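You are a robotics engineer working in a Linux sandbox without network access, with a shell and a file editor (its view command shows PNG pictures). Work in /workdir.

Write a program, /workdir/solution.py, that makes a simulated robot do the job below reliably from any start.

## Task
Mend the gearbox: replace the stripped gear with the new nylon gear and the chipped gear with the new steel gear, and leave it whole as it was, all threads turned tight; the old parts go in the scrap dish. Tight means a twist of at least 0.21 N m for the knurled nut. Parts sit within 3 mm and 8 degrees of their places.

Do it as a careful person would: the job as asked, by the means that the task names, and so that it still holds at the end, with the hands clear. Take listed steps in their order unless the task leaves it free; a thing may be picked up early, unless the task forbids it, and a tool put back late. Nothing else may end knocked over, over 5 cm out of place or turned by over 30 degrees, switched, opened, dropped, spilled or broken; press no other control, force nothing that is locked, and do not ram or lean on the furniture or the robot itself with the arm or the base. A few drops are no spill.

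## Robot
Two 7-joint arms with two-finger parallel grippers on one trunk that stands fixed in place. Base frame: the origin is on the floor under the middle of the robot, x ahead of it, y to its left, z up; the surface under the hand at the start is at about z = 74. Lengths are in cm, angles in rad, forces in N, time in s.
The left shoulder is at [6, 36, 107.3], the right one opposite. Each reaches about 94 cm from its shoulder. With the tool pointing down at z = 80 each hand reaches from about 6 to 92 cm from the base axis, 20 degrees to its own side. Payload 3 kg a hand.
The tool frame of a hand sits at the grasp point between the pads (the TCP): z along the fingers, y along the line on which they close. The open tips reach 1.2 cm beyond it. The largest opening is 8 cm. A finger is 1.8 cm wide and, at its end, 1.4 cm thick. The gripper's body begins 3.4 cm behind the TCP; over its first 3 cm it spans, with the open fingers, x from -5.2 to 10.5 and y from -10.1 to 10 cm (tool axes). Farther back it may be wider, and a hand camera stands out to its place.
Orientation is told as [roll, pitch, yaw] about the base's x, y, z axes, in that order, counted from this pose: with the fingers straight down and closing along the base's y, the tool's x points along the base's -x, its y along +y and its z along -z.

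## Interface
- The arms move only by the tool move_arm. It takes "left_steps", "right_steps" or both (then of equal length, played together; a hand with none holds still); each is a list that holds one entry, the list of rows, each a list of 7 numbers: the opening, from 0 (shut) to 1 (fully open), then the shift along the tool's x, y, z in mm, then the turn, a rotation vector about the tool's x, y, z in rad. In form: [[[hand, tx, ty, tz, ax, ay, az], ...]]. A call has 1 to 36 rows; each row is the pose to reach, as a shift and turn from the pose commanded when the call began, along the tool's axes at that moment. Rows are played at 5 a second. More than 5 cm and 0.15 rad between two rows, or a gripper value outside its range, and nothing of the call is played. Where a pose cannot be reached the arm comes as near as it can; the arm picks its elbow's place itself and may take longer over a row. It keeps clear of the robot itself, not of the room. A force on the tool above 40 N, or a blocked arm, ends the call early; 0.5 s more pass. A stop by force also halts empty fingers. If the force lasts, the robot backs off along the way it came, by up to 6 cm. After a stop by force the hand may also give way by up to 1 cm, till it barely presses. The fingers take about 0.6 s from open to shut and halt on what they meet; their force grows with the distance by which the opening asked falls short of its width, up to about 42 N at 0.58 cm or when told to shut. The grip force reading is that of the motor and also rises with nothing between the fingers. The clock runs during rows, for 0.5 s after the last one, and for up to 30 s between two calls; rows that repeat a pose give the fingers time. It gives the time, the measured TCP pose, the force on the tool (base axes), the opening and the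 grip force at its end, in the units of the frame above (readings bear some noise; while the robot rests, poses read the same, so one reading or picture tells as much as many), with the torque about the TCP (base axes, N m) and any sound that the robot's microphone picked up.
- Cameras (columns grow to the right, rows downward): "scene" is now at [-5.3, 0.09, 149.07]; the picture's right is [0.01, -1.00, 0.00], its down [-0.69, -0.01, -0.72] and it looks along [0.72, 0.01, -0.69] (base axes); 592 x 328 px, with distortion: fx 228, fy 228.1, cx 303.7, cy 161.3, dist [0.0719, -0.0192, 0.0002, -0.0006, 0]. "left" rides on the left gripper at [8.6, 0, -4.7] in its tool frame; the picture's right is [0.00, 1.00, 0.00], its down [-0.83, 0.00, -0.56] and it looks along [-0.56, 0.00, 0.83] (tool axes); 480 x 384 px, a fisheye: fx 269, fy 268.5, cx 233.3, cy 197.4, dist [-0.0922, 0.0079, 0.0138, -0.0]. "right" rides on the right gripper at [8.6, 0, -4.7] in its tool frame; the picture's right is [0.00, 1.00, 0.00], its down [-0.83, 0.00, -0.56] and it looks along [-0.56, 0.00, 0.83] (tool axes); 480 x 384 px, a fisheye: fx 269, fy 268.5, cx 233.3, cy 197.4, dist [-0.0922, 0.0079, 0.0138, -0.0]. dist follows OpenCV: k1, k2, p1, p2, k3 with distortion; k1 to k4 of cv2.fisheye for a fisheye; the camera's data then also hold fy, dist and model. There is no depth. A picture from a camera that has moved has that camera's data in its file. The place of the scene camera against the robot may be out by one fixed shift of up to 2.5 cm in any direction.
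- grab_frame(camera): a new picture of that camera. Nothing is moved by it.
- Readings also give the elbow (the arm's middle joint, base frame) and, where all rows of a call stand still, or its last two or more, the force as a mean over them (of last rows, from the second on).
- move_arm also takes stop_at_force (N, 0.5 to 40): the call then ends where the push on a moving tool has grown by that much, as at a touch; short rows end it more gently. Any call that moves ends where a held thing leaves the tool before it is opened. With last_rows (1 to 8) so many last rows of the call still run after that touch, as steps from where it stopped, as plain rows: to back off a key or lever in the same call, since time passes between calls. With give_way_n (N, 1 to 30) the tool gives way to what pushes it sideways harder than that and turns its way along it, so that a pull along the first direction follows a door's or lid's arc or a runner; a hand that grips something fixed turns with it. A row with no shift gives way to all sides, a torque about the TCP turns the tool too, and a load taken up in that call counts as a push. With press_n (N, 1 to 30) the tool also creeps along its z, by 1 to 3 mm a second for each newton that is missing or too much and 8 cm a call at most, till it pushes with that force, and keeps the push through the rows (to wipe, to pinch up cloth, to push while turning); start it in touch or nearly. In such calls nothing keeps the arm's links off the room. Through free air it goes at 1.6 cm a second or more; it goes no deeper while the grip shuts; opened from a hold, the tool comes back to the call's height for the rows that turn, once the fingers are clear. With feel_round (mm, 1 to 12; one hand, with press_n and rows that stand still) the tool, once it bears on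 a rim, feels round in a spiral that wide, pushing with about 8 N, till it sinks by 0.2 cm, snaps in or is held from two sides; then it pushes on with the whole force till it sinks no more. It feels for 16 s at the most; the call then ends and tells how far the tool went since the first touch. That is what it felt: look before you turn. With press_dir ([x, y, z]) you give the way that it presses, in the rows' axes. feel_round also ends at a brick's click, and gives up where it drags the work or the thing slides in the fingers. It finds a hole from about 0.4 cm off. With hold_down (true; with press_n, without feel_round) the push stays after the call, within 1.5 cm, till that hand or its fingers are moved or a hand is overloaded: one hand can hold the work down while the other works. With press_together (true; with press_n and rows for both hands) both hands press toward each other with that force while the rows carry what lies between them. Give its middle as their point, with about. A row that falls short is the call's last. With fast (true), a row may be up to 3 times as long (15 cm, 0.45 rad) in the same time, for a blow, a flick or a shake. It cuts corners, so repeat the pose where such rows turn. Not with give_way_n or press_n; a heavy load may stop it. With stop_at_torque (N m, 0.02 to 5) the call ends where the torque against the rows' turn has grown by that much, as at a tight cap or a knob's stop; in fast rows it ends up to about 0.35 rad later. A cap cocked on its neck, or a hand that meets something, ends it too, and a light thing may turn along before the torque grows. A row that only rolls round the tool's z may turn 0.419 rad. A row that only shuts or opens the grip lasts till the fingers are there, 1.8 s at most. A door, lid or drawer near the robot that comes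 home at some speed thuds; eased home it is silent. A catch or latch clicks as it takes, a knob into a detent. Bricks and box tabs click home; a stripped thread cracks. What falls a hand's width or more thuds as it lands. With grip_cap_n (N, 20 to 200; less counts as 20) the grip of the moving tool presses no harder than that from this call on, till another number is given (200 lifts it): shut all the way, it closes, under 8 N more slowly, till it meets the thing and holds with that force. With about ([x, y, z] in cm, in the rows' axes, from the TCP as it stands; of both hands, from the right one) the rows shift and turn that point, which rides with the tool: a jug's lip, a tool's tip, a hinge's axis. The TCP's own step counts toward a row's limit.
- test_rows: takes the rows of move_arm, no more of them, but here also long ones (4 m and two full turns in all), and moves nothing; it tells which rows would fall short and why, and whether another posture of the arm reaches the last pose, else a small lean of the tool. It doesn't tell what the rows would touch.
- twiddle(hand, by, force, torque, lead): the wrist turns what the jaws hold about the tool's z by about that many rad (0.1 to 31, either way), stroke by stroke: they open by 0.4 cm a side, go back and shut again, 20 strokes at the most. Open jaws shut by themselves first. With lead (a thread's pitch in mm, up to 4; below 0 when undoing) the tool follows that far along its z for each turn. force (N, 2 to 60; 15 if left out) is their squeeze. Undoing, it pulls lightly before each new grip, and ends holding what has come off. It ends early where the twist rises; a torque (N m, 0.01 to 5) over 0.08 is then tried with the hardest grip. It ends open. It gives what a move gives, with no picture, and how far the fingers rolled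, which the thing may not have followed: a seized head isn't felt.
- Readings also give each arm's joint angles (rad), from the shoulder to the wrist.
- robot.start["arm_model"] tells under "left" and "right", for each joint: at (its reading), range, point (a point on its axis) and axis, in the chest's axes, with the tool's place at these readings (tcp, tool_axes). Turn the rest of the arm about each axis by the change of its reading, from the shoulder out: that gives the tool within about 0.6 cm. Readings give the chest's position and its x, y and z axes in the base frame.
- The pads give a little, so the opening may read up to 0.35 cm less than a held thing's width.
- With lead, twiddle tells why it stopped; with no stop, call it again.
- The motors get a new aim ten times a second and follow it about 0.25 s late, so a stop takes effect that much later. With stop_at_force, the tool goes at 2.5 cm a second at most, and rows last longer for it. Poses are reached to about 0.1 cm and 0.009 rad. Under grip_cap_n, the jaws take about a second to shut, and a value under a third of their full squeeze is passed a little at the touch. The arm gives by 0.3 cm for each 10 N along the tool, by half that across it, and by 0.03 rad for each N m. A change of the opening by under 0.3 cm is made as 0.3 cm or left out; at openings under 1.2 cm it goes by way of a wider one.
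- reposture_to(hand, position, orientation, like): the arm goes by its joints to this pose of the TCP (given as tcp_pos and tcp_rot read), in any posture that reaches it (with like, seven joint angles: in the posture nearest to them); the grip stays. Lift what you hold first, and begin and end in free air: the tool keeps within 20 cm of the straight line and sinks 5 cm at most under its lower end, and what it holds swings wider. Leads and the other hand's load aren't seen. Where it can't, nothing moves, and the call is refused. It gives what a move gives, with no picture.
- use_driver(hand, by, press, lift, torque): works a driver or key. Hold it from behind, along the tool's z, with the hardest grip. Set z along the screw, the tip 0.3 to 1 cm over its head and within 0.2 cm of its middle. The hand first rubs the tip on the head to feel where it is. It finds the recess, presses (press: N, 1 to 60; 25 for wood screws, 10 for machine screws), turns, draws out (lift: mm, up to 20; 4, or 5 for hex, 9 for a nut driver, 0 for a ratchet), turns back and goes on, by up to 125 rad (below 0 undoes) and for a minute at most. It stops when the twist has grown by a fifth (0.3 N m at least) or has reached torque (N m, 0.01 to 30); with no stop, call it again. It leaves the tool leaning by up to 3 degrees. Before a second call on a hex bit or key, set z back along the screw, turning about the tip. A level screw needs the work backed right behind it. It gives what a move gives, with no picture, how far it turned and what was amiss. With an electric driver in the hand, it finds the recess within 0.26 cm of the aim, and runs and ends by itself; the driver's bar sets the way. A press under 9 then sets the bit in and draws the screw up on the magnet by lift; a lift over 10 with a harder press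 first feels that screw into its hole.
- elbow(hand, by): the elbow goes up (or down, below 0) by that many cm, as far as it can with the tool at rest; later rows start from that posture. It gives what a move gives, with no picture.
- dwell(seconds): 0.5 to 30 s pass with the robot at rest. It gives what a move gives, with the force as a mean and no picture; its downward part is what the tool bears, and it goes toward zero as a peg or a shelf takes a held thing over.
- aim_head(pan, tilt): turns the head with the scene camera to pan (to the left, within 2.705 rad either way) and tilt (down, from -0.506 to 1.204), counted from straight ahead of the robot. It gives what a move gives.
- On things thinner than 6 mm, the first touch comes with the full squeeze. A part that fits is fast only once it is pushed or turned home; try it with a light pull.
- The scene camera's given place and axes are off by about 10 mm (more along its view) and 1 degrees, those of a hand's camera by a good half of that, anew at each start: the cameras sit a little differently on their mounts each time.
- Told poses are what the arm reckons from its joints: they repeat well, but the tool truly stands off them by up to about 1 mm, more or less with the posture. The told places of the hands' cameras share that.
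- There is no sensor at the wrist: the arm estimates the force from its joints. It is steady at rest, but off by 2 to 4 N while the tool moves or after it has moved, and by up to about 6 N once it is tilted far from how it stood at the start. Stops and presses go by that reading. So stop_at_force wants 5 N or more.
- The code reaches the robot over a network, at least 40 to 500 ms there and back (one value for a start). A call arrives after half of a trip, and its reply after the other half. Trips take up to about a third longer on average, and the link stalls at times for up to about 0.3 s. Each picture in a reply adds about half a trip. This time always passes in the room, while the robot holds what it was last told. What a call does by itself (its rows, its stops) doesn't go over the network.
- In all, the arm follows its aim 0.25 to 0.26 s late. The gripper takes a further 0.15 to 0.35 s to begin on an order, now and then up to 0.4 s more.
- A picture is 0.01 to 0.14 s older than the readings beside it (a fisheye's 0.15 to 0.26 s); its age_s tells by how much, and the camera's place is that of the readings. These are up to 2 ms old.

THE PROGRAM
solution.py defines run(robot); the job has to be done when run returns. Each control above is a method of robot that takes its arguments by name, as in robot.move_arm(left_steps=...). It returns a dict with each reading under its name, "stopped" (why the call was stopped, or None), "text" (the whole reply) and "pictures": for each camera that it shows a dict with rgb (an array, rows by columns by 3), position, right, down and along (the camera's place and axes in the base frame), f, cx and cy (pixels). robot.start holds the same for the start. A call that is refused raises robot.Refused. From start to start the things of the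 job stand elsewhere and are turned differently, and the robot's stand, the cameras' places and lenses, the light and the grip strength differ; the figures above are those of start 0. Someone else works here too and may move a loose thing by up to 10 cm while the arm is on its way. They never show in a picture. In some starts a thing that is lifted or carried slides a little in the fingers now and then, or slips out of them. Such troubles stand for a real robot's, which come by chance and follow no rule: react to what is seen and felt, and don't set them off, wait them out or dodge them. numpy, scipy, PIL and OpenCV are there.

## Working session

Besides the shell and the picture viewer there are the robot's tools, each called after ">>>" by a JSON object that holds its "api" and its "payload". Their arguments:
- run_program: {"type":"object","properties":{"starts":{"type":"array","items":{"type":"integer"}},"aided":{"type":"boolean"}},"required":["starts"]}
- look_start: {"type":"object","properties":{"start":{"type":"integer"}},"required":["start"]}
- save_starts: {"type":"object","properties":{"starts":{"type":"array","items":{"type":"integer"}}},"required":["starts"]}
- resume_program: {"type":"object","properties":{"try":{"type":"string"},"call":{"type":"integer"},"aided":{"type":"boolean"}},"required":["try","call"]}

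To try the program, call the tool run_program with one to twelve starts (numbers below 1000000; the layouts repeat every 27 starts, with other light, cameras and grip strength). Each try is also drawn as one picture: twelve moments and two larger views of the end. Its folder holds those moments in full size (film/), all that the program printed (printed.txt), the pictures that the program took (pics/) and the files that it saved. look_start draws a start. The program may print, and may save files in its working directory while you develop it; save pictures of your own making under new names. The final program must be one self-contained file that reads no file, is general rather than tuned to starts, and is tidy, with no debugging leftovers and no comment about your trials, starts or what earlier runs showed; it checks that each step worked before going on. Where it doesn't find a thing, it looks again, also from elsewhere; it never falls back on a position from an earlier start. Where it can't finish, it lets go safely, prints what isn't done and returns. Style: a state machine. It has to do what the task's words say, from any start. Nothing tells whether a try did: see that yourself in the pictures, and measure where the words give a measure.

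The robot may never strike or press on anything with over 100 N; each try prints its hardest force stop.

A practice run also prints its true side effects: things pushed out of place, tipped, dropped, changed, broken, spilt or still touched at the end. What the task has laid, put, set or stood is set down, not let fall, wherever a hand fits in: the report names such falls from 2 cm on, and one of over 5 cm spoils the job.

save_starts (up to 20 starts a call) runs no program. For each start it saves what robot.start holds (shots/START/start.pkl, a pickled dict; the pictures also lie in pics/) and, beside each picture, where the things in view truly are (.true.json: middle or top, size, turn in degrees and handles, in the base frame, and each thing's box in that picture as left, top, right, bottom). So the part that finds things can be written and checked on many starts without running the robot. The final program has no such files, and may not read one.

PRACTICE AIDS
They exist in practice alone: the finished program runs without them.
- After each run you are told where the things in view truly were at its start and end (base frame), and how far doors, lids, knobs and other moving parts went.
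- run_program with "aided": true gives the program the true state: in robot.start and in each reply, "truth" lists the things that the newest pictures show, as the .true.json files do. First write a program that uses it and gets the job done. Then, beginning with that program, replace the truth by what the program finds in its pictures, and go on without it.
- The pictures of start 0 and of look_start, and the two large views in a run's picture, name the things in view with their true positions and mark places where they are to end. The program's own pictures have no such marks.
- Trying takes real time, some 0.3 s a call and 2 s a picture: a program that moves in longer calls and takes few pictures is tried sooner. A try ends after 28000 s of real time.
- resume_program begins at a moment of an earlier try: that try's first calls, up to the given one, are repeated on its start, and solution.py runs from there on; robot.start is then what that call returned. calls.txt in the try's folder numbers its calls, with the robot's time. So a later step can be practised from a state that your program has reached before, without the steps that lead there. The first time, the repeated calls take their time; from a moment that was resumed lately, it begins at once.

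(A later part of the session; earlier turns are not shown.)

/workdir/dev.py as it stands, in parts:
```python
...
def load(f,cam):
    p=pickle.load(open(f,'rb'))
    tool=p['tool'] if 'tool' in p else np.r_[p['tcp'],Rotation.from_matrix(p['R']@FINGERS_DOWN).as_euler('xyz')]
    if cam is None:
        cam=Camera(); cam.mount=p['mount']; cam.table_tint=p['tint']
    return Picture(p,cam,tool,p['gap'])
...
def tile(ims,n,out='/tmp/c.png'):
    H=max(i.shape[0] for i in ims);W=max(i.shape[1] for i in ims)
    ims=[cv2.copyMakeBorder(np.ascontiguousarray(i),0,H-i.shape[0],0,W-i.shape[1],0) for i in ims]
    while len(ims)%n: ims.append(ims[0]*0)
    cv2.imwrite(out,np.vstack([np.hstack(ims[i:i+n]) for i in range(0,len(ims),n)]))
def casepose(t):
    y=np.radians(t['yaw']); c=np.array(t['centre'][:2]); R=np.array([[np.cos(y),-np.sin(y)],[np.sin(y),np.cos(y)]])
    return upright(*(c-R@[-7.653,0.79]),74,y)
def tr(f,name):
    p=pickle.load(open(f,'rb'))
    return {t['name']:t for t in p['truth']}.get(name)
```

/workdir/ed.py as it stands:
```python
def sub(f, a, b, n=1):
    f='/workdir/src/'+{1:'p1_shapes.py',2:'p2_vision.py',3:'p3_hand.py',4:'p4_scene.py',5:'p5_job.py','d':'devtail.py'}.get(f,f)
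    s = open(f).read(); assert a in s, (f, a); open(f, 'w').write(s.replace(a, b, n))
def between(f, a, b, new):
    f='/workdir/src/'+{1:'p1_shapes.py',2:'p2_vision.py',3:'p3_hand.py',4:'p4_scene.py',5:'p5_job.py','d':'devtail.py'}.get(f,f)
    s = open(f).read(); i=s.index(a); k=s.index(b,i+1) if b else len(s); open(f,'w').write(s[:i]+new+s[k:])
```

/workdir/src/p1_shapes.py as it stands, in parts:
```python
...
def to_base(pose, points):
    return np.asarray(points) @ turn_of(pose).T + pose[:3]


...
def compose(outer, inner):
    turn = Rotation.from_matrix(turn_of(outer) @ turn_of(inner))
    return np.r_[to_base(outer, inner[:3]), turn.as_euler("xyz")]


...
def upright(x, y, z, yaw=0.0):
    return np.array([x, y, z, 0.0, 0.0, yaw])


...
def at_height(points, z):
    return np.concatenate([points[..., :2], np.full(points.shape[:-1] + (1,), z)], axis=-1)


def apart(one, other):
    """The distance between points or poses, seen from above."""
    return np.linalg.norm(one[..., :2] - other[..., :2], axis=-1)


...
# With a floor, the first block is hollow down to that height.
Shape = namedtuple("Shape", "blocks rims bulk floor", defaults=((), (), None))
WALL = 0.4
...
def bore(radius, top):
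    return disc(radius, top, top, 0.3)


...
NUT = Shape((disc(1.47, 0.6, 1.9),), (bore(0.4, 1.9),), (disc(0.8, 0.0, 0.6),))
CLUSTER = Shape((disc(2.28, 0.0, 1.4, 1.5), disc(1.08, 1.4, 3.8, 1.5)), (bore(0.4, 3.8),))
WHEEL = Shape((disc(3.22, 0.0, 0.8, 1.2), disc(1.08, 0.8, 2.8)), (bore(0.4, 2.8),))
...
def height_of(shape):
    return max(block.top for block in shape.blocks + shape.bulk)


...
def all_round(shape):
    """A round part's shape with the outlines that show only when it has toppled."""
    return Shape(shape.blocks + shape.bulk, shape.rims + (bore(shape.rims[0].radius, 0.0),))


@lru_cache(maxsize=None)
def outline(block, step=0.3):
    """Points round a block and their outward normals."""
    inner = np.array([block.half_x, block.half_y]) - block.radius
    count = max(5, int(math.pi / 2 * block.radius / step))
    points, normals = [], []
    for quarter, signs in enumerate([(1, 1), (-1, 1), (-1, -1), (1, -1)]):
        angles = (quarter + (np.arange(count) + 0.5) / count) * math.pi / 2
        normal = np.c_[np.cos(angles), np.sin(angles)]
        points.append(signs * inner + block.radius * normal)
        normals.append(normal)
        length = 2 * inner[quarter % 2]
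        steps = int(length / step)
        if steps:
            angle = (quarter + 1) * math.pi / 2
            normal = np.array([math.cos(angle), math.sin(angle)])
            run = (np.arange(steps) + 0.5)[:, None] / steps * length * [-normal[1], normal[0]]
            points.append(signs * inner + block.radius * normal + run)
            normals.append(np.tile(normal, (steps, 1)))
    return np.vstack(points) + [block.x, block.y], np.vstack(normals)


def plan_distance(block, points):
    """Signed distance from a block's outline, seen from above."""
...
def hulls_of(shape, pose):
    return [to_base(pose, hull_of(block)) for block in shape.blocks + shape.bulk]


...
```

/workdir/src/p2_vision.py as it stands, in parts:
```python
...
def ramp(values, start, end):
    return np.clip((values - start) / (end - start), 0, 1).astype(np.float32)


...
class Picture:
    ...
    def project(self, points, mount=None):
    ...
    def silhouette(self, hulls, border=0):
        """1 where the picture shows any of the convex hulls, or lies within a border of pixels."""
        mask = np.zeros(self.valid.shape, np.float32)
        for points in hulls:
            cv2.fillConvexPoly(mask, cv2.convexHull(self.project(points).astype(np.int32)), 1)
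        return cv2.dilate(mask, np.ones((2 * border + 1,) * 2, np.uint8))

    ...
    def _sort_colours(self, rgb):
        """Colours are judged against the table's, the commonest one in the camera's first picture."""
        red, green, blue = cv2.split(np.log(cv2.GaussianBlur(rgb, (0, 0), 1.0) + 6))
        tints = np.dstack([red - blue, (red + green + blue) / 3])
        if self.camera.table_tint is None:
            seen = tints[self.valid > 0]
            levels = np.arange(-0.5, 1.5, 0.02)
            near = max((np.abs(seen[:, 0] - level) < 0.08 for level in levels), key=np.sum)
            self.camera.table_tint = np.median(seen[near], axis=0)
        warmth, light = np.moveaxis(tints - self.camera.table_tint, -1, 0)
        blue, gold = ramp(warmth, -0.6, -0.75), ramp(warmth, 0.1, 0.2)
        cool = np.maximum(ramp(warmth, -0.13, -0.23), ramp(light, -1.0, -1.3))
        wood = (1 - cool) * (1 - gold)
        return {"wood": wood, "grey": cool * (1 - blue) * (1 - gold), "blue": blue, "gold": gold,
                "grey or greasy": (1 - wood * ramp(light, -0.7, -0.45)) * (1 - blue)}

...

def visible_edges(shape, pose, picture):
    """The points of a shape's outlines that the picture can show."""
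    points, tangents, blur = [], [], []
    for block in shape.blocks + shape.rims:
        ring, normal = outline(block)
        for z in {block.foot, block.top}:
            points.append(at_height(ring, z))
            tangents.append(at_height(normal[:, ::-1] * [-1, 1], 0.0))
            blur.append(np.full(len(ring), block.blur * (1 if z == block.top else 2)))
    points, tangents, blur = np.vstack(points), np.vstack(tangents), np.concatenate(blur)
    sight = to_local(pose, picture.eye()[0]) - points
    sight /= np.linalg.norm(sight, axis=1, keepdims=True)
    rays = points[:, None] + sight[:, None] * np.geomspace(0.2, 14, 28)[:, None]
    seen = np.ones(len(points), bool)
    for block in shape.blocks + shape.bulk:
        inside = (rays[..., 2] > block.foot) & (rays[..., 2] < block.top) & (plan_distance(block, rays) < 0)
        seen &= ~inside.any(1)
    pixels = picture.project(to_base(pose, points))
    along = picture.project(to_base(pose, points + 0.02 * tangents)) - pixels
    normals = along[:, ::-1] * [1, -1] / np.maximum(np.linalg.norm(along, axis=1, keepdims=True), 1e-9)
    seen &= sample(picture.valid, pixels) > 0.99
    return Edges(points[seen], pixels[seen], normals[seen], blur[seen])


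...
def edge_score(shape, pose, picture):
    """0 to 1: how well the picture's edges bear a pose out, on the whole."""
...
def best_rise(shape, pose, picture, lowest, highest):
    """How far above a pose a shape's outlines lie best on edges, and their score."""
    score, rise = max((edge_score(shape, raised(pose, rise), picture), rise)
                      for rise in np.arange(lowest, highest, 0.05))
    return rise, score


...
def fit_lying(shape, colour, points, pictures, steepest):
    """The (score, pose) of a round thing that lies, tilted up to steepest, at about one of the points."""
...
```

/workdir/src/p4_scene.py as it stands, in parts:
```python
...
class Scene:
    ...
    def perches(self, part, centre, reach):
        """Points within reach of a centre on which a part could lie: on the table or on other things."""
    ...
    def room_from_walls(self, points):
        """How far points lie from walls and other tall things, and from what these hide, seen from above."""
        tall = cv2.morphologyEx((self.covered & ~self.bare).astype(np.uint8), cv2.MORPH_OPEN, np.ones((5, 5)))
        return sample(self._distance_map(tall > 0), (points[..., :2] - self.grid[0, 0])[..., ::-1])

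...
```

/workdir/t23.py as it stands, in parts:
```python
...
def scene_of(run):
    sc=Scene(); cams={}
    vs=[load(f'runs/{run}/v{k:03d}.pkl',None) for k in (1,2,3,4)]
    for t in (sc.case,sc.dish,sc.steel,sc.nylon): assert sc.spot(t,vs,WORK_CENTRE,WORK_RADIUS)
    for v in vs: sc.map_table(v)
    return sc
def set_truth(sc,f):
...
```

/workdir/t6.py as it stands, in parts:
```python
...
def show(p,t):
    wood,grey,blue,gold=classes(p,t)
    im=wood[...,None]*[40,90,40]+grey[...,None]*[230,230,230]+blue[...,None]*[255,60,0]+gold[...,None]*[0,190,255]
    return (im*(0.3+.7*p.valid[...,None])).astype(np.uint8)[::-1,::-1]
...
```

```bash
cd /workdir && cat > t24.py <<'EOF'
"""collect examine calls from run logs: run, name, point, reach, pictures, logged score"""
import re,glob,os,pickle,numpy as np
def examines(run):
    L=open(run+'/log.txt').read().split('\n'); out=[]; cur=None
    for l in L:
        m=re.search(r'> examine (.*?) \[(.*?)\] ([0-9.]+)',l)
        if m: cur=dict(run=run,name=m[1],pt=np.array(m[2].split(),float),reach=float(m[3]),pics=[])
        m=re.search(r'picture v(\d+)',l)
        if m and cur: cur['pics'].append(int(m[1]))
        m=re.search(r'= fit_lying ([0-9.]+) \[(.*?)\]',l)
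        if m and cur:
            cur['score']=float(m[1]); cur['pose']=np.array(m[2].split(),float); cur['pics']=cur['pics'][-3:]; out.append(cur); cur=None
    return out
if __name__=='__main__':
    for r in sorted(glob.glob('runs/040_*')):
        for e in examines(r): print(r[5:],e['name'],e['pt'][:2],e['reach'],e['pics'],e['score'])
EOF
python3 t24.py | awk '{print}' | cut -c1-120 | head -120
```

```text
040_start1 cover [ 59. -17.] 5.0 [18, 19, 20] 0.67
040_start1 cover [ 59.98 -15.13] 0.0 [21, 22, 23] 0.65
040_start1 cover [ 46. -26.] 5.0 [27, 28, 29] 0.67
040_start1 cover [ 44.9  -26.51] 0.0 [30, 31, 32] 0.68
040_start1 stripped gear [ 71. -20.] 0.0 [46, 47, 48] 0.3
040_start1 stripped gear [67.24 -9.03] 9.0 [49, 50, 51] 0.54
040_start1 stripped gear [ 71. -20.] 0.0 [62, 63, 64] 0.34
040_start1 stripped gear [67.24 -9.03] 9.0 [65, 66, 67] 0.54
040_start1 stripped gear [ 76. -17.] 0.0 [75, 76, 77] 0.07
040_start1 stripped gear [ 71. -20.] 0.0 [81, 82, 83] 0.33
040_start1 stripped gear [67.24 -9.03] 9.0 [84, 85, 86] 0.47
040_start1 stripped gear [ 76. -16.] 0.0 [94, 95, 96] 0.03
040_start10 nylon gear [66. 14.] 0.0 [39, 40, 41] 0.74
040_start10 cover [ 50. -15.] 5.0 [58, 59, 60] 0.75
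040_start10 cover [ 49.76 -12.81] 0.0 [61, 62, 63] 0.74
040_start10 cover [ 41. -23.] 5.0 [67, 68, 69] 0.71
040_start10 cover [ 39.7 -23.7] 0.0 [70, 71, 72] 0.71
040_start10 knurled nut [51.  1.] 0.0 [84, 85, 86] 0.13
040_start10 knurled nut [52.58 -4.81] 9.0 [87, 88, 89] 0.89
040_start10 knurled nut [52.62 -4.77] 0.0 [90, 91, 92] 0.89
040_start10 knurled nut [ 46. -20.] 0.0 [96, 97, 98] 0.94
040_start16 knurled nut [68.  0.] 0.0 [15, 16, 17] 0.32
040_start16 knurled nut [69.38  3.58] 9.0 [18, 19, 20] 0.89
040_start16 knurled nut [69.41  3.67] 0.0 [21, 22, 23] 0.88
040_start16 knurled nut [46.  1.] 0.0 [27, 28, 29] 0.91
040_start16 cover [67.  4.] 5.0 [35, 36, 37] 0.65
040_start16 cover [69.23 -0.75] 0.0 [38, 39, 40] 0.66
040_start16 cover [56.  3.] 5.0 [44, 45, 46] 0.69
040_start16 cover [58.2  -0.76] 0.0 [47, 48, 49] 0.72
040_start16 chipped gear [65.  3.] 0.0 [55, 56, 57] 0.74
040_start16 chipped gear [46. 16.] 0.0 [61, 62, 63] 0.81
040_start16 chipped gear [46. 22.] 0.0 [67, 68, 69] 0.78
040_start16 nylon gear [69.25  7.32] 9.0 [96, 97, 98] 0.73
040_start16 nylon gear [70.15  6.91] 0.0 [99, 100, 101] 0.57
040_start16 nylon gear [89.  7.] 0.0 [109, 110, 111] 0.58
040_start16 nylon gear [89.58  7.12] 9.0 [115, 116, 117] 0.62
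040_start16 nylon gear [89.12  9.57] 0.0 [118, 119, 120] 0.56
040_start16 nylon gear [89. 11.] 0.0 [128, 129, 130] 0.63
040_start16 nylon gear [89.39 10.39] 9.0 [134, 135, 136] 0.56
040_start16 nylon gear [89. 11.] 0.0 [144, 145, 146] 0.58
040_start16 nylon gear [89.52 10.42] 9.0 [150, 151, 152] 0.56
040_start16 nylon gear [89. 11.] 0.0 [160, 161, 162] 0.58
040_start16 nylon gear [89.24 10.21] 9.0 [166, 167, 168] 0.58
040_start16 nylon gear [89.38 19.08] 0.0 [169, 170, 171] 0.64
040_start21 knurled nut [ 60.75 -12.83] 9.0 [15, 16, 17] 0.88
040_start21 knurled nut [ 64.18 -16.35] 0.0 [18, 19, 20] 0.51
040_start21 knurled nut [105.   2.] 0.0 [34, 35, 36] 0.05
040_start21 stripped gear [ 66.49 -15.75] 9.0 [55, 56, 57] 0.53
040_start21 stripped gear [105.   2.] 0.0 [65, 66, 67] 0.11
040_start21 stripped gear [104.  16.] 0.0 [68, 69, 70] 0.13
040_start21 stripped gear [ 65. -65.] 0.0 [71, 72, 73] 0.48
040_start21 stripped gear [ 70. -65.] 0.0 [74, 75, 76] 0.41
040_start21 stripped gear [ 59. -65.] 0.0 [77, 78, 79] 0.42
040_start21 stripped gear [ 66.49 -15.75] 9.0 [83, 84, 85] 0.5
040_start21 stripped gear [105.   2.] 0.0 [93, 94, 95] 0.08
040_start21 stripped gear [104.  16.] 0.0 [96, 97, 98] 0.15
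040_start21 stripped gear [ 65. -65.] 0.0 [99, 100, 101] 0.37
040_start21 stripped gear [ 70. -65.] 0.0 [102, 103, 104] 0.46
040_start21 stripped gear [ 58. -65.] 0.0 [105, 106, 107] 0.39
040_start21 stripped gear [ 66.49 -15.75] 9.0 [111, 112, 113] 0.51
040_start21 stripped gear [105.   2.] 0.0 [121, 122, 123] 0.07
040_start21 stripped gear [104.  16.] 0.0 [124, 125, 126] 0.15
040_start21 stripped gear [ 66. -65.] 0.0 [127, 128, 129] 0.46
040_start21 stripped gear [ 70. -65.] 0.0 [130, 131, 132] 0.48
040_start21 stripped gear [ 74. -65.] 0.0 [133, 134, 135] 0.42
040_start21 stripped gear [ 66.49 -15.75] 9.0 [139, 140, 141] 0.52
040_start21 stripped gear [101.  18.] 0.0 [149, 150, 151] 0.1
040_start21 stripped gear [ 65. -65.] 0.0 [152, 153, 154] 0.4
040_start21 stripped gear [ 70. -65.] 0.0 [155, 156, 157] 0.34
040_start21 stripped gear [ 58. -65.] 0.0 [158, 159, 160] 0.49
040_start21 stripped gear [ 75. -65.] 0.0 [161, 162, 163] 0.41
040_start21 stripped gear [ 66.49 -15.75] 9.0 [167, 168, 169] 0.63
040_start21 stripped gear [ 66.54 -14.94] 0.0 [170, 171, 172] 0.65
040_start21 stripped gear [ 52. -29.] 0.0 [176, 177, 178] 0.77
040_start21 stripped gear [ 49. -30.] 0.0 [182, 183, 184] 0.75
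040_start21 nylon gear [ 65.71 -14.6 ] 9.0 [198, 199, 200] 0.55
040_start21 nylon gear [ 84. -13.] 0.0 [208, 209, 210] 0.6
040_start21 nylon gear [86. -6.] 0.0 [214, 215, 216] 0.49
040_start21 nylon gear [ 83.93 -10.64] 9.0 [217, 218, 219] 0.48
040_start21 nylon gear [ 85. -10.] 0.0 [227, 228, 229] 0.51
040_start21 nylon gear [ 84. -13.] 0.0 [230, 231, 232] 0.54
040_start21 nylon gear [ 84. -24.] 0.0 [233, 234, 235] 0.58
040_start21 nylon gear [ 94. -27.] 0.0 [239, 240, 241] 0.36
040_start21 nylon gear [85. -9.] 0.0 [242, 243, 244] 0.52
040_start21 nylon gear [ 99. -28.] 0.0 [245, 246, 247] 0.38
040_start21 nylon gear [ 83.47 -24.43] 9.0 [248, 249, 250] 0.59
040_start21 nylon gear [ 83.8  -22.15] 0.0 [251, 252, 253] 0.65
040_start21 nylon gear [ 94. -27.] 0.0 [257, 258, 259] 0.41
040_start21 nylon gear [ 99. -28.] 0.0 [260, 261, 262] 0.36
040_start21 nylon gear [86. -7.] 0.0 [263, 264, 265] 0.53
040_start21 nylon gear [ 84.3  -22.84] 9.0 [266, 267, 268] 0.52
040_start21 nylon gear [ 84. -24.] 0.0 [276, 277, 278] 0.63
040_start21 nylon gear [ 94. -27.] 0.0 [282, 283, 284] 0.4
040_start21 nylon gear [86. -8.] 0.0 [285, 286, 287] 0.5
040_start21 nylon gear [ 99. -28.] 0.0 [288, 289, 290] 0.31
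040_start21 nylon gear [ 84.15 -22.98] 9.0 [291, 292, 293] 0.53
040_start21 nylon gear [ 84. -24.] 0.0 [301, 302, 303] 0.61
040_start3 chipped gear [66.  1.] 0.0 [21, 22, 23] 0.49
040_start3 chipped gear [66.45  4.44] 9.0 [24, 25, 26] 0.71
040_start3 chipped gear [66.42  4.46] 0.0 [27, 28, 29] 0.69
040_start3 chipped gear [46.  1.] 0.0 [33, 34, 35] 0.74
040_start3 stripped gear [71.47  8.28] 9.0 [52, 53, 54] 0.5
040_start9 knurled nut [66. 12.] 0.0 [15, 16, 17] 0.19
040_start9 knurled nut [66.1  16.69] 9.0 [18, 19, 20] 0.85
040_start9 knurled nut [66.16 16.72] 0.0 [21, 22, 23] 0.84
040_start9 knurled nut [54.  4.] 0.0 [27, 28, 29] 0.9
040_start9 chipped gear [65.  7.] 0.0 [38, 39, 40] 0.82
040_start9 chipped gear [67. -2.] 0.0 [44, 45, 46] 0.82
040_start9 chipped gear [70.  7.] 0.0 [50, 51, 52] 0.77
040_start9 chipped gear [67.  3.] 0.0 [56, 57, 58] 0.77
040_start9 stripped gear [68.01 21.6 ] 9.0 [75, 76, 77] 0.67
040_start9 stripped gear [67.59 23.01] 0.0 [78, 79, 80] 0.67
040_start9 stripped gear [66.  2.] 0.0 [84, 85, 86] 0.79
```

```bash
cd /workdir && cat > t25.py <<'EOF'
from t23 import *
from t24 import examines
import sys
SH={'knurled nut':(NUT,'gold'),'nylon gear':(CLUSTER,'grey'),'stripped gear':(CLUSTER,'gold'),'steel gear':(WHEEL,'grey'),'chipped gear':(WHEEL,'grey')}
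def crop(v,c,half=50,sc=3,shape=None,q=None,col=None):
    im=cv2.resize(np.ascontiguousarray(v.lens['rgb'][:,:,::-1]),None,fx=sc,fy=sc,interpolation=cv2.INTER_CUBIC)
    if col: im=cv2.resize((np.dstack([v.colours[col]]*3)*255).astype(np.uint8),None,fx=sc,fy=sc)
    if shape is not None:
        e=visible_edges(shape,q,v); U=(e.pixels+.5)*sc-.5
        for x in U: cv2.circle(im,(int(round(x[0])),int(round(x[1]))),1,(0,255,0),-1)
    u=(v.project(np.array(c))*sc).astype(int); h=half*sc
    im=cv2.copyMakeBorder(im,h,h,h,h,0)
    return im[u[1]:u[1]+2*h,u[0]:u[0]+2*h][::-1,::-1]
if __name__=='__main__':
    ims=[]
    for run,k in (('040_start1',49),('040_start3',52),('040_start21',55),('040_start21',198)):
        e=[e for e in examines('runs/'+run) if e['pics'][0]==k][0]
        shape,col=SH[e['name']]
        t=tr(f'runs/{run}/v{k:03d}.pkl',e['name']); print(t, e['pose'])
        vs=[load(f'runs/{run}/v{j:03d}.pkl',None) for j in e['pics']]
        ims+=[crop(v,e['pose'][:3],shape=all_round(shape),q=e['pose']) for v in vs]+[crop(vs[0],e['pose'][:3],col=col)]
    tile(ims,4)
EOF
python3 t25.py
```

```text
{'name': 'stripped gear', 'centre': [67.7, -17.4, 79.5], 'size': [4.8, 4.8, 3.8], 'yaw': -78.0, 'tilt': 79, 'foot_top_z': [76.3, 82.6]} [ 66.15 -16.59  78.8    1.39   0.     0.99]
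{'name': 'stripped gear', 'centre': [73.0, 9.0, 79.1], 'size': [4.8, 4.8, 3.8], 'yaw': 8.0, 'tilt': 90, 'foot_top_z': [76.3, 81.9]} [73.15  7.2  78.81  1.48  0.   -3.03]
{'name': 'stripped gear', 'centre': [67.4, -14.4, 79.3], 'size': [4.8, 4.8, 3.8], 'yaw': -10.0, 'tilt': 130, 'foot_top_z': [75.6, 83.0]} [ 66.24 -15.31  80.19   2.23   0.     2.09]
{'name': 'nylon gear', 'centre': [66.3, -13.9, 81.0], 'size': [4.8, 4.8, 3.8], 'yaw': -157.0, 'tilt': 62, 'foot_top_z': [77.6, 84.4]} [ 68.68 -16.91  80.56   2.18   0.    -2.32]
```

View /tmp/c.png

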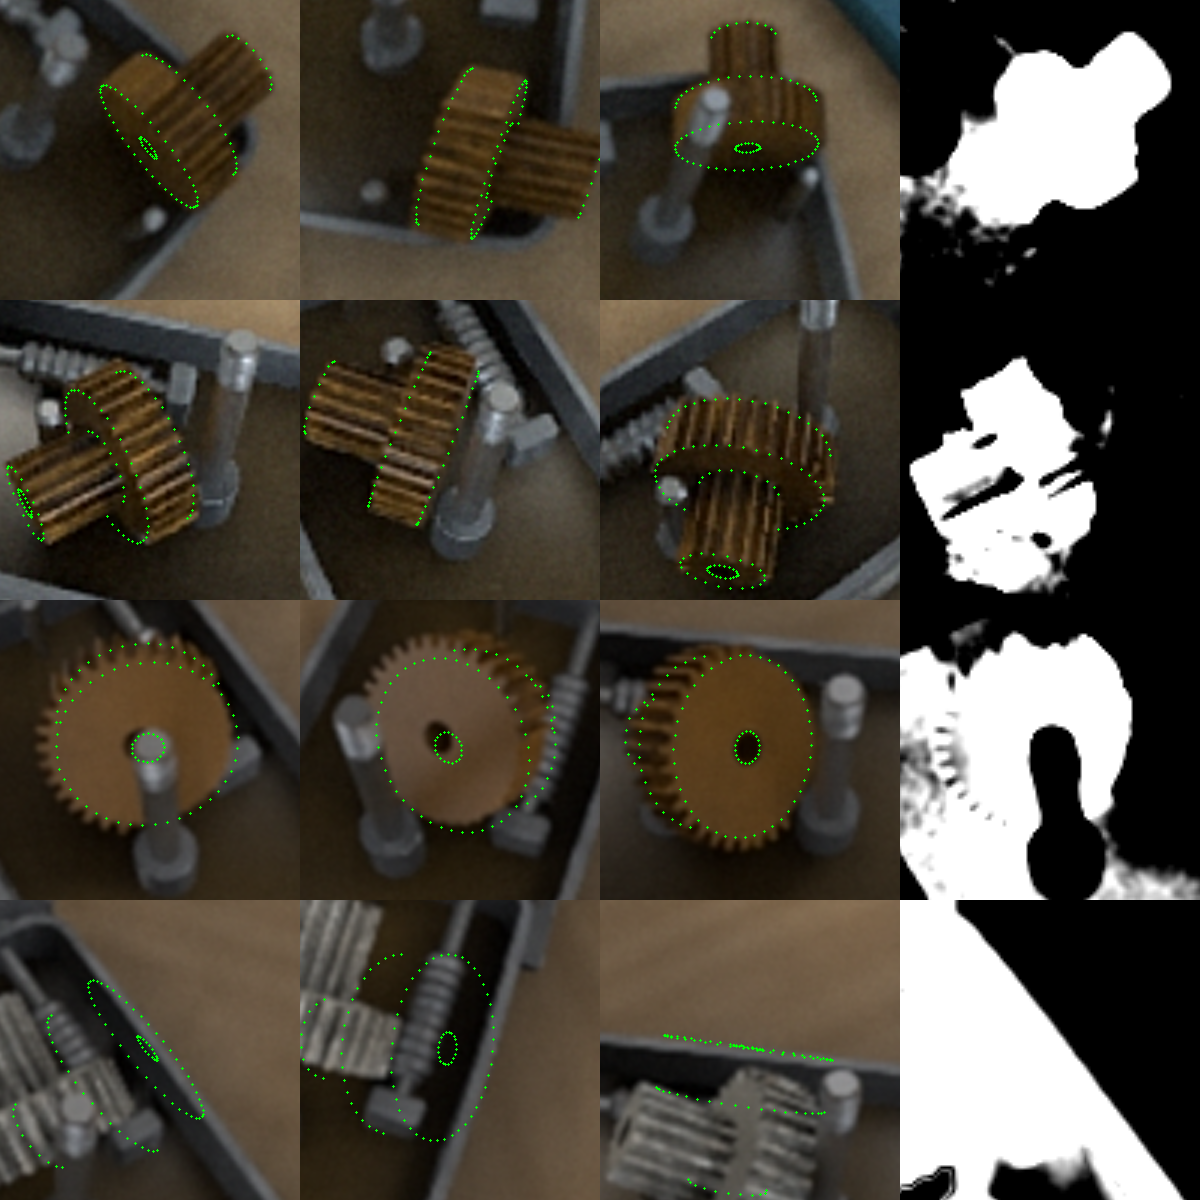

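```bash
cd /workdir && cat > t26.py <<'EOF'
"""pictures of the open case with/without the cluster on the post: lightness stats and rise scores"""
from t23 import *
import re
def light_of(v):
    r,g,b=cv2.split(np.log(cv2.GaussianBlur(v.lens['rgb'].astype(np.float32),(0,0),1.0)+6))
    return (r+g+b)/3-v.camera.table_tint[1], r-b-v.camera.table_tint[0]
rows=[]
for run in sorted(glob.glob('runs/03[4-7]_*')+glob.glob('runs/040_*')):
    fs=sorted(glob.glob(run+'/v*.pkl'))
    if not fs: continue
    got={}
    for f in fs[4:]:
        p=pickle.load(open(f,'rb'))
        if not p['truth'] or not p['mount'].any() or p['load']: continue
        T={t['name']:t for t in p['truth']}
        if 'gear case' not in T: continue
        case=casepose(T['gear case'])
        if apart(p['tool'],case)>12: continue
        cov=T.get('gearbox cover')
        if cov and apart(np.array(cov['centre']),case)<8: continue
        post=compose(case,upright(-4.46,0,3.0))
        on=[n for n in ('nylon gear','stripped gear') if n in T and apart(np.array(T[n]['centre']),post)<0.5 and T[n]['tilt']<5]
        wh=[n for n in ('steel gear','chipped gear') if n in T and apart(np.array(T[n]['centre']),case)<8]
        if wh: continue
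        key=on[0] if on else 'empty'
        if key in got: continue
        got[key]=1
        v=load(f,None); L,W=light_of(v)
        m=(v.silhouette(hulls_of(CLUSTER,post))*v.valid)>0
        if m.sum()<200: continue
        print(run[5:],f[-8:-4],key[:5],'L',np.percentile(L[m],[10,25,50,75,90]).round(2),'W',np.percentile(W[m],[10,50,90]).round(2),np.round(best_rise(CLUSTER,post,v,-0.15,3.5),2))
EOF
python3 t26.py | sort -k3,3 -s
```

```text
034_start0 v039 empty L [-0.84 -0.71 -0.65 -0.56 -0.41] W [-0.36  0.06  0.18] [-0.15  0.41]
034_start15 v028 empty L [-0.95 -0.86 -0.8  -0.65 -0.45] W [-0.39  0.17  0.31] [2.9  0.31]
034_start19 v028 empty L [-1.15 -0.92 -0.86 -0.83 -0.59] W [-0.34  0.23  0.29] [2.1  0.21]
034_start20 v028 empty L [-0.79 -0.72 -0.62 -0.44 -0.29] W [-0.43 -0.07  0.14] [2.8  0.31]
034_start24 v028 empty L [-1.17 -0.9  -0.8  -0.73 -0.44] W [-0.37  0.23  0.3 ] [3.3  0.34]
034_start25 v036 empty L [-0.99 -0.9  -0.82 -0.7  -0.39] W [-0.4   0.21  0.3 ] [-0.15  0.4 ]
034_start4 v033 empty L [-1.02 -0.8  -0.74 -0.7  -0.48] W [-0.4   0.16  0.23] [-0.15  0.36]
034_start6 v028 empty L [-1.01 -0.83 -0.77 -0.72 -0.55] W [-0.35  0.1   0.22] [2.8 0.3]
034_start8 v037 empty L [-1.03 -0.88 -0.85 -0.79 -0.54] W [-0.43  0.09  0.14] [3.35 0.32]
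035_start16 v034 empty L [-0.93 -0.8  -0.65 -0.51 -0.36] W [-0.31  0.12  0.71] [-0.15  0.46]
035_start3 v032 empty L [-0.76 -0.65 -0.51 -0.34 -0.21] W [-0.45 -0.22 -0.02] [2.75 0.32]
040_start1 v041 empty L [-0.99 -0.83 -0.78 -0.73 -0.5 ] W [-0.33  0.23  0.29] [-0.15  0.45]
040_start10 v033 empty L [-1.15 -0.92 -0.87 -0.74 -0.56] W [-0.41  0.08  0.19] [2.6  0.27]
040_start16 v090 empty L [-0.82 -0.7  -0.64 -0.6  -0.36] W [-0.37  0.11  0.22] [-0.15  0.38]
040_start21 v052 empty L [-1.19 -0.92 -0.39 -0.35 -0.34] W [0.08 0.25 0.35] [3.3  0.23]
040_start3 v049 empty L [-1.13 -0.93 -0.63 -0.27  0.14] W [-0.35  0.2   0.59] [0.5  0.39]
040_start9 v072 empty L [-1.25 -1.06 -0.66 -0.45 -0.4 ] W [-0.11  0.34  0.65] [-0.15  0.43]
034_start0 v046 nylon L [0.12 0.25 0.33 0.41 0.51] W [-0.44 -0.41 -0.39] [0.1  0.71]
034_start15 v032 nylon L [0.1  0.28 0.39 0.5  0.59] W [-0.42 -0.4  -0.39] [-0.15  0.72]
034_start19 v032 nylon L [-0.35 -0.09  0.06  0.17  0.27] W [-0.41 -0.39 -0.38] [-0.1   0.71]
034_start20 v032 nylon L [-0.21 -0.02  0.12  0.23  0.37] W [-0.46 -0.43 -0.4 ] [0.05 0.78]
034_start24 v032 nylon L [-0.06  0.13  0.27  0.39  0.49] W [-0.4  -0.39 -0.37] [-0.15  0.84]
034_start25 v040 nylon L [-0.2   0.07  0.24  0.38  0.47] W [-0.46 -0.43 -0.41] [0.1  0.75]
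034_start4 v037 nylon L [-0.14  0.09  0.25  0.38  0.49] W [-0.45 -0.43 -0.41] [-0.05  0.79]
034_start6 v039 nylon L [-0.14  0.05  0.18  0.28  0.36] W [-0.4  -0.39 -0.37] [-0.05  0.77]
034_start8 v044 nylon L [-0.02  0.15  0.23  0.32  0.43] W [-0.47 -0.45 -0.44] [-0.15  0.73]
040_start10 v046 nylon L [-0.23 -0.07  0.08  0.19  0.29] W [-0.43 -0.42 -0.41] [-0.15  0.72]
040_start9 v097 nylon L [-0.2  -0.03  0.04  0.11  0.22] W [-0.45 -0.44 -0.42] [0.   0.81]
034_start0 v030 strip L [-0.66 -0.45 -0.31 -0.23 -0.13] W [0.2  0.38 0.56] [-0.05  0.69]
034_start15 v022 strip L [-0.78 -0.57 -0.44 -0.36 -0.21] W [0.33 0.52 0.76] [-0.15  0.75]
034_start19 v022 strip L [-1.39 -1.01 -0.63 -0.48 -0.32] W [0.34 0.46 0.86] [-0.1   0.73]
034_start20 v022 strip L [-0.96 -0.78 -0.6  -0.43 -0.26] W [0.22 0.38 0.62] [0.   0.74]
034_start24 v022 strip L [-0.84 -0.63 -0.5  -0.41 -0.28] W [0.41 0.56 0.71] [-0.15  0.78]
034_start25 v022 strip L [-1.08 -0.76 -0.5  -0.38 -0.24] W [0.37 0.54 0.77] [0.15 0.78]
034_start26 v018 strip L [-1.42 -1.07 -0.58 -0.34 -0.16] W [0.27 0.43 0.83] [0.2  0.74]
034_start4 v027 strip L [-0.83 -0.68 -0.56 -0.43 -0.28] W [0.36 0.51 0.64] [-0.1  0.8]
034_start6 v022 strip L [-0.92 -0.65 -0.49 -0.41 -0.31] W [0.24 0.42 0.65] [-0.15  0.69]
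034_start8 v026 strip L [-1.38 -0.98 -0.67 -0.53 -0.32] W [0.46 0.56 0.84] [0.   0.81]
035_start11 v022 strip L [-1.2  -0.83 -0.52 -0.38 -0.26] W [0.22 0.39 0.76] [-0.1   0.73]
035_start12 v022 strip L [-1.43 -1.04 -0.71 -0.59 -0.44] W [0.44 0.55 0.84] [0.   0.79]
035_start14 v022 strip L [-1.27 -0.9  -0.53 -0.41 -0.24] W [0.06 0.49 0.89] [-0.05  0.74]
035_start16 v032 strip L [-0.75 -0.56 -0.41 -0.26 -0.18] W [0.33 0.46 0.61] [-0.05  0.74]
035_start3 v030 strip L [-1.01 -0.79 -0.63 -0.42 -0.28] W [0.22 0.49 0.75] [0.   0.67]
035_start5 v022 strip L [-0.95 -0.75 -0.59 -0.46 -0.4 ] W [0.35 0.48 0.66] [0.1  0.76]
040_start1 v039 strip L [-1.17 -0.9  -0.55 -0.44 -0.27] W [0.39 0.53 0.85] [0.05 0.77]
040_start10 v022 strip L [-1.17 -0.85 -0.54 -0.34 -0.17] W [-0.32  0.34  0.79] [-0.1   0.72]
040_start16 v081 strip L [-0.88 -0.66 -0.51 -0.37 -0.27] W [0.34 0.46 0.62] [0.05 0.76]
040_start21 v050 strip L [-1.46 -1.09 -0.8  -0.52 -0.36] W [-0.3   0.48  0.89] [0.   0.72]
040_start3 v047 strip L [-1.   -0.78 -0.65 -0.46 -0.33] W [0.24 0.49 0.75] [0.05 0.71]
040_start9 v035 strip L [-1.36 -0.91 -0.77 -0.68 -0.52] W [0.44 0.59 0.81] [0.05 0.8 ]
```

```bash
cd /workdir && cat > t27.py <<'EOF'
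from t23 import *
ims=[]
for run in ['040_start1','040_start3','040_start16','040_start21','040_start9','040_start10','037_start100','037_start103']:
    sc=scene_of(run)
    im=np.dstack([sc.bare*255,(sc.room_from_walls(sc.grid)<1)*255,sc.covered*200]).astype(np.uint8)[::-1,::-1]
    ims.append(cv2.resize(im,None,fx=2,fy=2,interpolation=0))
tile(ims,4)
EOF
python3 t27.py
```

```text
Traceback (most recent call last):
  File "/workdir/t27.py", line 4, in <module>
    sc=scene_of(run)
  File "/workdir/t23.py", line 7, in scene_of
    vs=[load(f'runs/{run}/v{k:03d}.pkl',None) for k in (1,2,3,4)]
        ~~~~^^^^^^^^^^^^^^^^^^^^^^^^^^^^^^^^^
  File "/workdir/dev.py", line 6, in load
    p=pickle.load(open(f,'rb'))
                  ~~~~^^^^^^^^
FileNotFoundError: [Errno 2] No such file or directory: 'runs/037_start100/v001.pkl'
```

View /tmp/c.png

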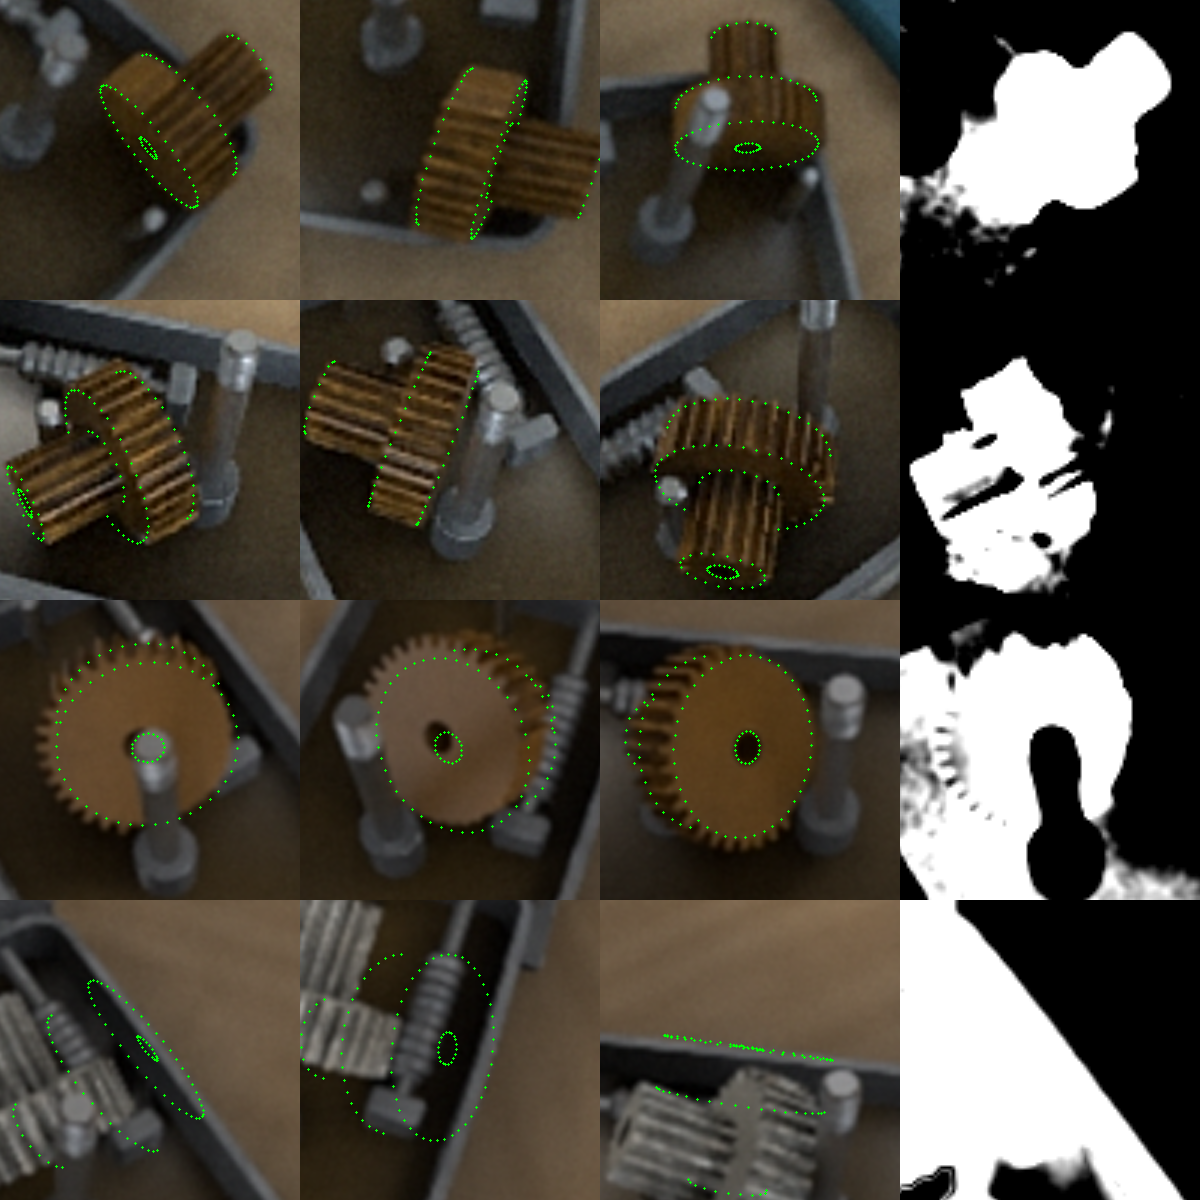

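```bash
cd /workdir && sed -i "s/'037_start100','037_start103'/'035_start2','035_start7'/" t27.py && python3 t27.py
```

```text
(no output)
```

View /tmp/c.png

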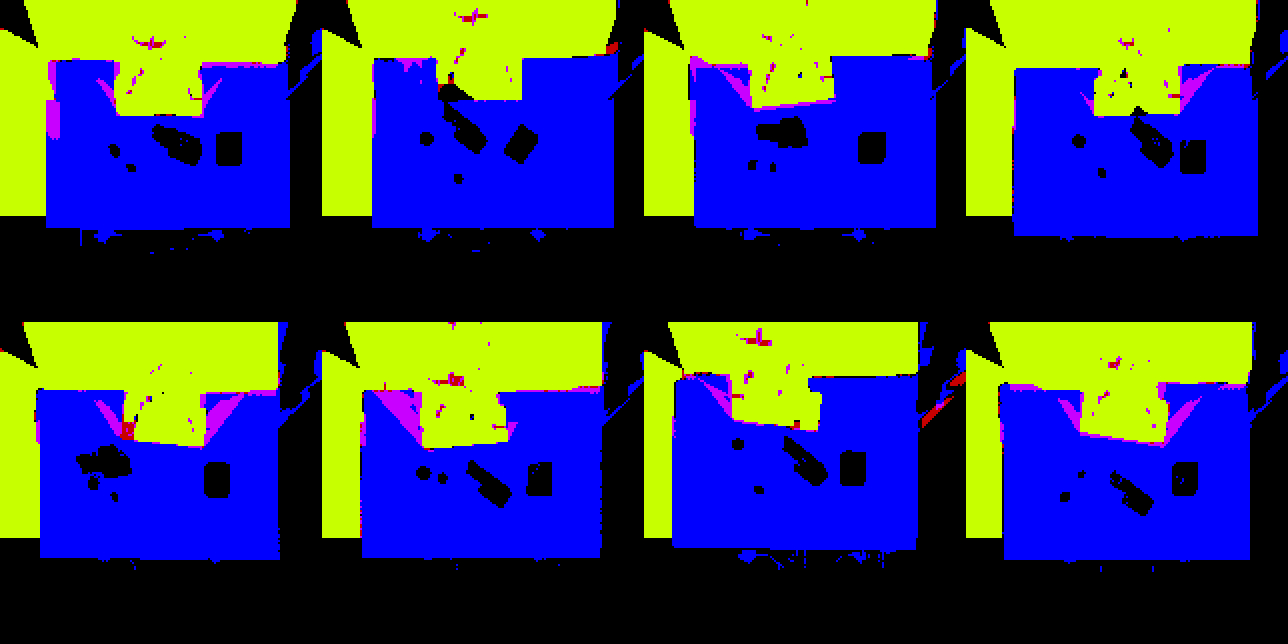

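```bash
cd /workdir && cp -r src src_040 && cat > /tmp/p.py <<'EOF'
from ed import *
sub(2,'''        return {"wood": wood, "grey": cool * (1 - blue) * (1 - gold), "blue": blue, "gold": gold,
                "grey or greasy": (1 - wood * ramp(light, -0.7, -0.45)) * (1 - blue)}''',
'''        grey = cool * (1 - blue) * (1 - gold)
        return {"wood": wood, "grey": grey, "blue": blue, "gold": gold,
                "grey or greasy": (1 - wood * ramp(light, -0.7, -0.45)) * (1 - blue),
                "pale grey": grey * ramp(light, -0.45, -0.25),
                "deep gold": ramp(warmth + 0.3 * np.minimum(light + 0.3, 0.0), 0.1, 0.2)}''')
sub(2,'''def visible_edges(shape, pose, picture):
    """The points of a shape's outlines that the picture can show."""
    points, tangents, blur = [], [], []
    for block in shape.blocks + shape.rims:
        ring, normal = outline(block)
        for z in {block.foot, block.top}:
            points.append(at_height(ring, z))
            tangents.append(at_height(normal[:, ::-1] * [-1, 1], 0.0))
            blur.append(np.full(len(ring), block.blur * (1 if z == block.top else 2)))
    points, tangents, blur = np.vstack(points), np.vstack(tangents), np.concatenate(blur)
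    sight''','''@lru_cache(maxsize=None)
def lines_of(shape):
    """Points on a shape's outlines and along its teeth, with their tangents and blur."""
    points, tangents, blur = [], [], []
    for block in shape.blocks + shape.rims:
        ring, normal = outline(block)
        for z in {block.foot, block.top}:
            points.append(at_height(ring, z))
            tangents.append(at_height(normal[:, ::-1] * [-1, 1], 0.0))
            blur.append(np.full(len(ring), block.blur * (1 if z == block.top else 2)))
    for block in shape.teeth:
        ring = outline(block)[0]
        for z in np.arange(block.foot + 0.4, block.top - 0.3, 0.55):
            points.append(at_height(ring, z))
            tangents.append(np.tile([0.0, 0.0, 1.0], (len(ring), 1)))
            blur.append(np.full(len(ring), 2 * block.blur))
    return np.vstack(points), np.vstack(tangents), np.concatenate(blur)


def visible_edges(shape, pose, picture):
    """The points of a shape's lines that the picture can show."""
    points, tangents, blur = lines_of(shape)
    sight''')
sub(1,'''Shape = namedtuple("Shape", "blocks rims bulk floor", defaults=((), (), None))''','''Shape = namedtuple("Shape", "blocks rims bulk floor teeth", defaults=((), (), None, ()))''')
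sub(1,'''    return Shape(shape.blocks + shape.bulk, shape.rims + (bore(shape.rims[0].radius, 0.0),))''',
'''    return Shape(shape.blocks + shape.bulk, shape.rims + (bore(shape.rims[0].radius, 0.0),),
                 teeth=tuple(block for block in shape.blocks if block.blur > 1.0))''')
EOF
python3 /tmp/p.py && cat > t28.py <<'EOF'
"""fit_lying on stored examines, with truth"""
from t23 import *
from t24 import examines
from multiprocessing import Pool
import p2_vision
TONE={'nylon gear':'pale grey','stripped gear':'deep gold','knurled nut':'deep gold'}
SC={}
def one(e):
    run=e['run'][5:]
    if run not in SC: SC[run]=scene_of(run)
    sc=SC[run]; f=f"{e['run']}/v{e['pics'][-1]:03d}.pkl"
    T=set_truth(sc,f); part=[p for p in sc.parts if p.name==e.get('as',e['name'])][0]
    vs=[load(f"{e['run']}/v{k:03d}.pkl",None) for k in e['pics']]
    pts=sc.perches(part,upright(*e['pt'][:2],74),e['reach'])
    if not pts: return f"{run} {part.name} no perches"
    t0=time.time()
    s,q=fit_lying(all_round(part.shape),TONE.get(part.name,part.colour),pts,vs,math.pi)
    t=T.get(part.name); m=to_base(q,[0,0,height_of(part.shape)/2]); err=np.linalg.norm(m-t['centre']) if t else 99
    near=apart(np.array(t['centre']),e['pt']) if t else 99
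    ed=np.mean([edge_score(all_round(part.shape),q,v) for v in vs])
    return f"{'OK ' if err<0.7 else 'BAD' if near<e['reach']+3 else 'neg'} {part.name[:7]} {s:.2f} (old {e['score']:.2f}) edge {ed:.2f} ov {(s-0.7*ed)/0.3:.2f} {run} {e['pics'][0]} r{e['reach']:.0f} near {near:.1f} err {err:.1f} tilt {np.degrees(q[3]):.0f}/{t and t['tilt']} z {m[2]:.1f} at {m[:2].round()} {time.time()-t0:.0f}s"
if __name__=='__main__':
    cv2.setNumThreads(1)
    E=[e for r in sorted(glob.glob('runs/040_*')) for e in examines(r) if e['name'] in ('nylon gear','stripped gear') and e['pt'][0]<80 and e['pt'][1]>-60]
    seen=Counter(); U=[]
    for e in E:
        key=(e['run'],e['name'],round(e['pt'][0]),round(e['pt'][1]),e['reach']); seen[key]+=1
        if seen[key]<=1: U.append(e)
    U+=[dict(e,**{'as':'nylon gear' if e['name'][0]=='s' else 'stripped gear'}) for e in U if e['reach']]
    with Pool(2) as p:
        for l in p.imap(one,U): print(l,flush=True)
EOF
OMP_NUM_THREADS=1 python3 t28.py | sort
```

```text
OK  nylon g 0.57 (old 0.55) edge 0.52 ov 0.68 040_start21 198 r9 near 0.9 err 0.3 tilt 62/62 z 81.2 at [ 66. -14.] 80s
OK  nylon g 0.66 (old 0.57) edge 0.64 ov 0.69 040_start16 99 r0 near 0.7 err 0.1 tilt 33/33 z 79.6 at [71.  7.] 7s
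OK  nylon g 0.69 (old 0.74) edge 0.64 ov 0.81 040_start10 39 r0 near 0.6 err 0.1 tilt 0/0 z 75.9 at [66. 14.] 3s
OK  nylon g 0.72 (old 0.73) edge 0.72 ov 0.72 040_start16 96 r9 near 1.6 err 0.0 tilt 33/33 z 79.7 at [71.  7.] 63s
OK  strippe 0.53 (old 0.53) edge 0.49 ov 0.63 040_start21 55 r9 near 1.6 err 0.3 tilt 127/130 z 79.1 at [ 68. -15.] 80s
OK  strippe 0.54 (old 0.50) edge 0.48 ov 0.65 040_start3 52 r9 near 1.7 err 0.2 tilt 84/90 z 79.1 at [73.  9.] 72s
OK  strippe 0.58 (old 0.54) edge 0.48 ov 0.81 040_start1 49 r9 near 8.4 err 0.4 tilt 79/79 z 79.2 at [ 68. -18.] 74s
OK  strippe 0.61 (old 0.65) edge 0.62 ov 0.60 040_start21 170 r0 near 1.0 err 0.2 tilt 124/130 z 79.5 at [ 67. -14.] 12s
OK  strippe 0.62 (old 0.67) edge 0.54 ov 0.81 040_start9 78 r0 near 1.1 err 0.2 tilt 118/118 z 78.7 at [68. 24.] 8s
OK  strippe 0.68 (old 0.67) edge 0.59 ov 0.89 040_start9 75 r9 near 2.5 err 0.2 tilt 120/118 z 78.5 at [68. 24.] 77s
OK  strippe 0.70 (old 0.75) edge 0.65 ov 0.81 040_start21 182 r0 near 0.2 err 0.1 tilt 1/0 z 76.0 at [ 49. -30.] 3s
OK  strippe 0.74 (old 0.79) edge 0.67 ov 0.91 040_start9 84 r0 near 0.6 err 0.1 tilt 1/0 z 75.9 at [66.  2.] 3s
OK  strippe 0.75 (old 0.77) edge 0.68 ov 0.89 040_start21 176 r0 near 0.3 err 0.3 tilt 116/118 z 76.1 at [ 52. -29.] 4s
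neg nylon g 0.34 (old 0.50) edge 0.40 ov 0.20 040_start3 52 r9 near 19.2 err 23.5 tilt 118/0 z 76.7 at [76. 11.] 75s
neg nylon g 0.39 (old 0.53) edge 0.41 ov 0.35 040_start21 55 r9 near 30.0 err 27.8 tilt 86/0 z 77.8 at [74. -9.] 84s
neg nylon g 0.39 (old 0.67) edge 0.35 ov 0.49 040_start9 75 r9 near 13.3 err 1.2 tilt 100/0 z 75.6 at [56. 22.] 78s
neg nylon g 0.49 (old 0.54) edge 0.50 ov 0.44 040_start1 49 r9 near 25.7 err 24.2 tilt 128/0 z 78.1 at [72. -5.] 78s
neg strippe 0.03 (old 0.03) edge 0.05 ov 0.00 040_start1 94 r0 near 8.4 err 9.4 tilt 29/79 z 78.1 at [ 77. -17.] 4s
neg strippe 0.06 (old 0.07) edge 0.08 ov 0.01 040_start1 75 r0 near 8.3 err 5.0 tilt 94/79 z 77.3 at [ 72. -17.] 4s
neg strippe 0.18 (old 0.55) edge 0.22 ov 0.08 040_start21 198 r9 near 20.6 err 26.0 tilt 44/0 z 81.2 at [ 57. -12.] 86s
neg strippe 0.29 (old 0.73) edge 0.41 ov -0.00 040_start16 96 r9 near 42.7 err 36.8 tilt 132/0 z 77.2 at [76.  1.] 64s
neg strippe 0.35 (old 0.30) edge 0.31 ov 0.44 040_start1 46 r0 near 4.2 err 2.5 tilt 114/79 z 77.2 at [ 69. -18.] 4s
```

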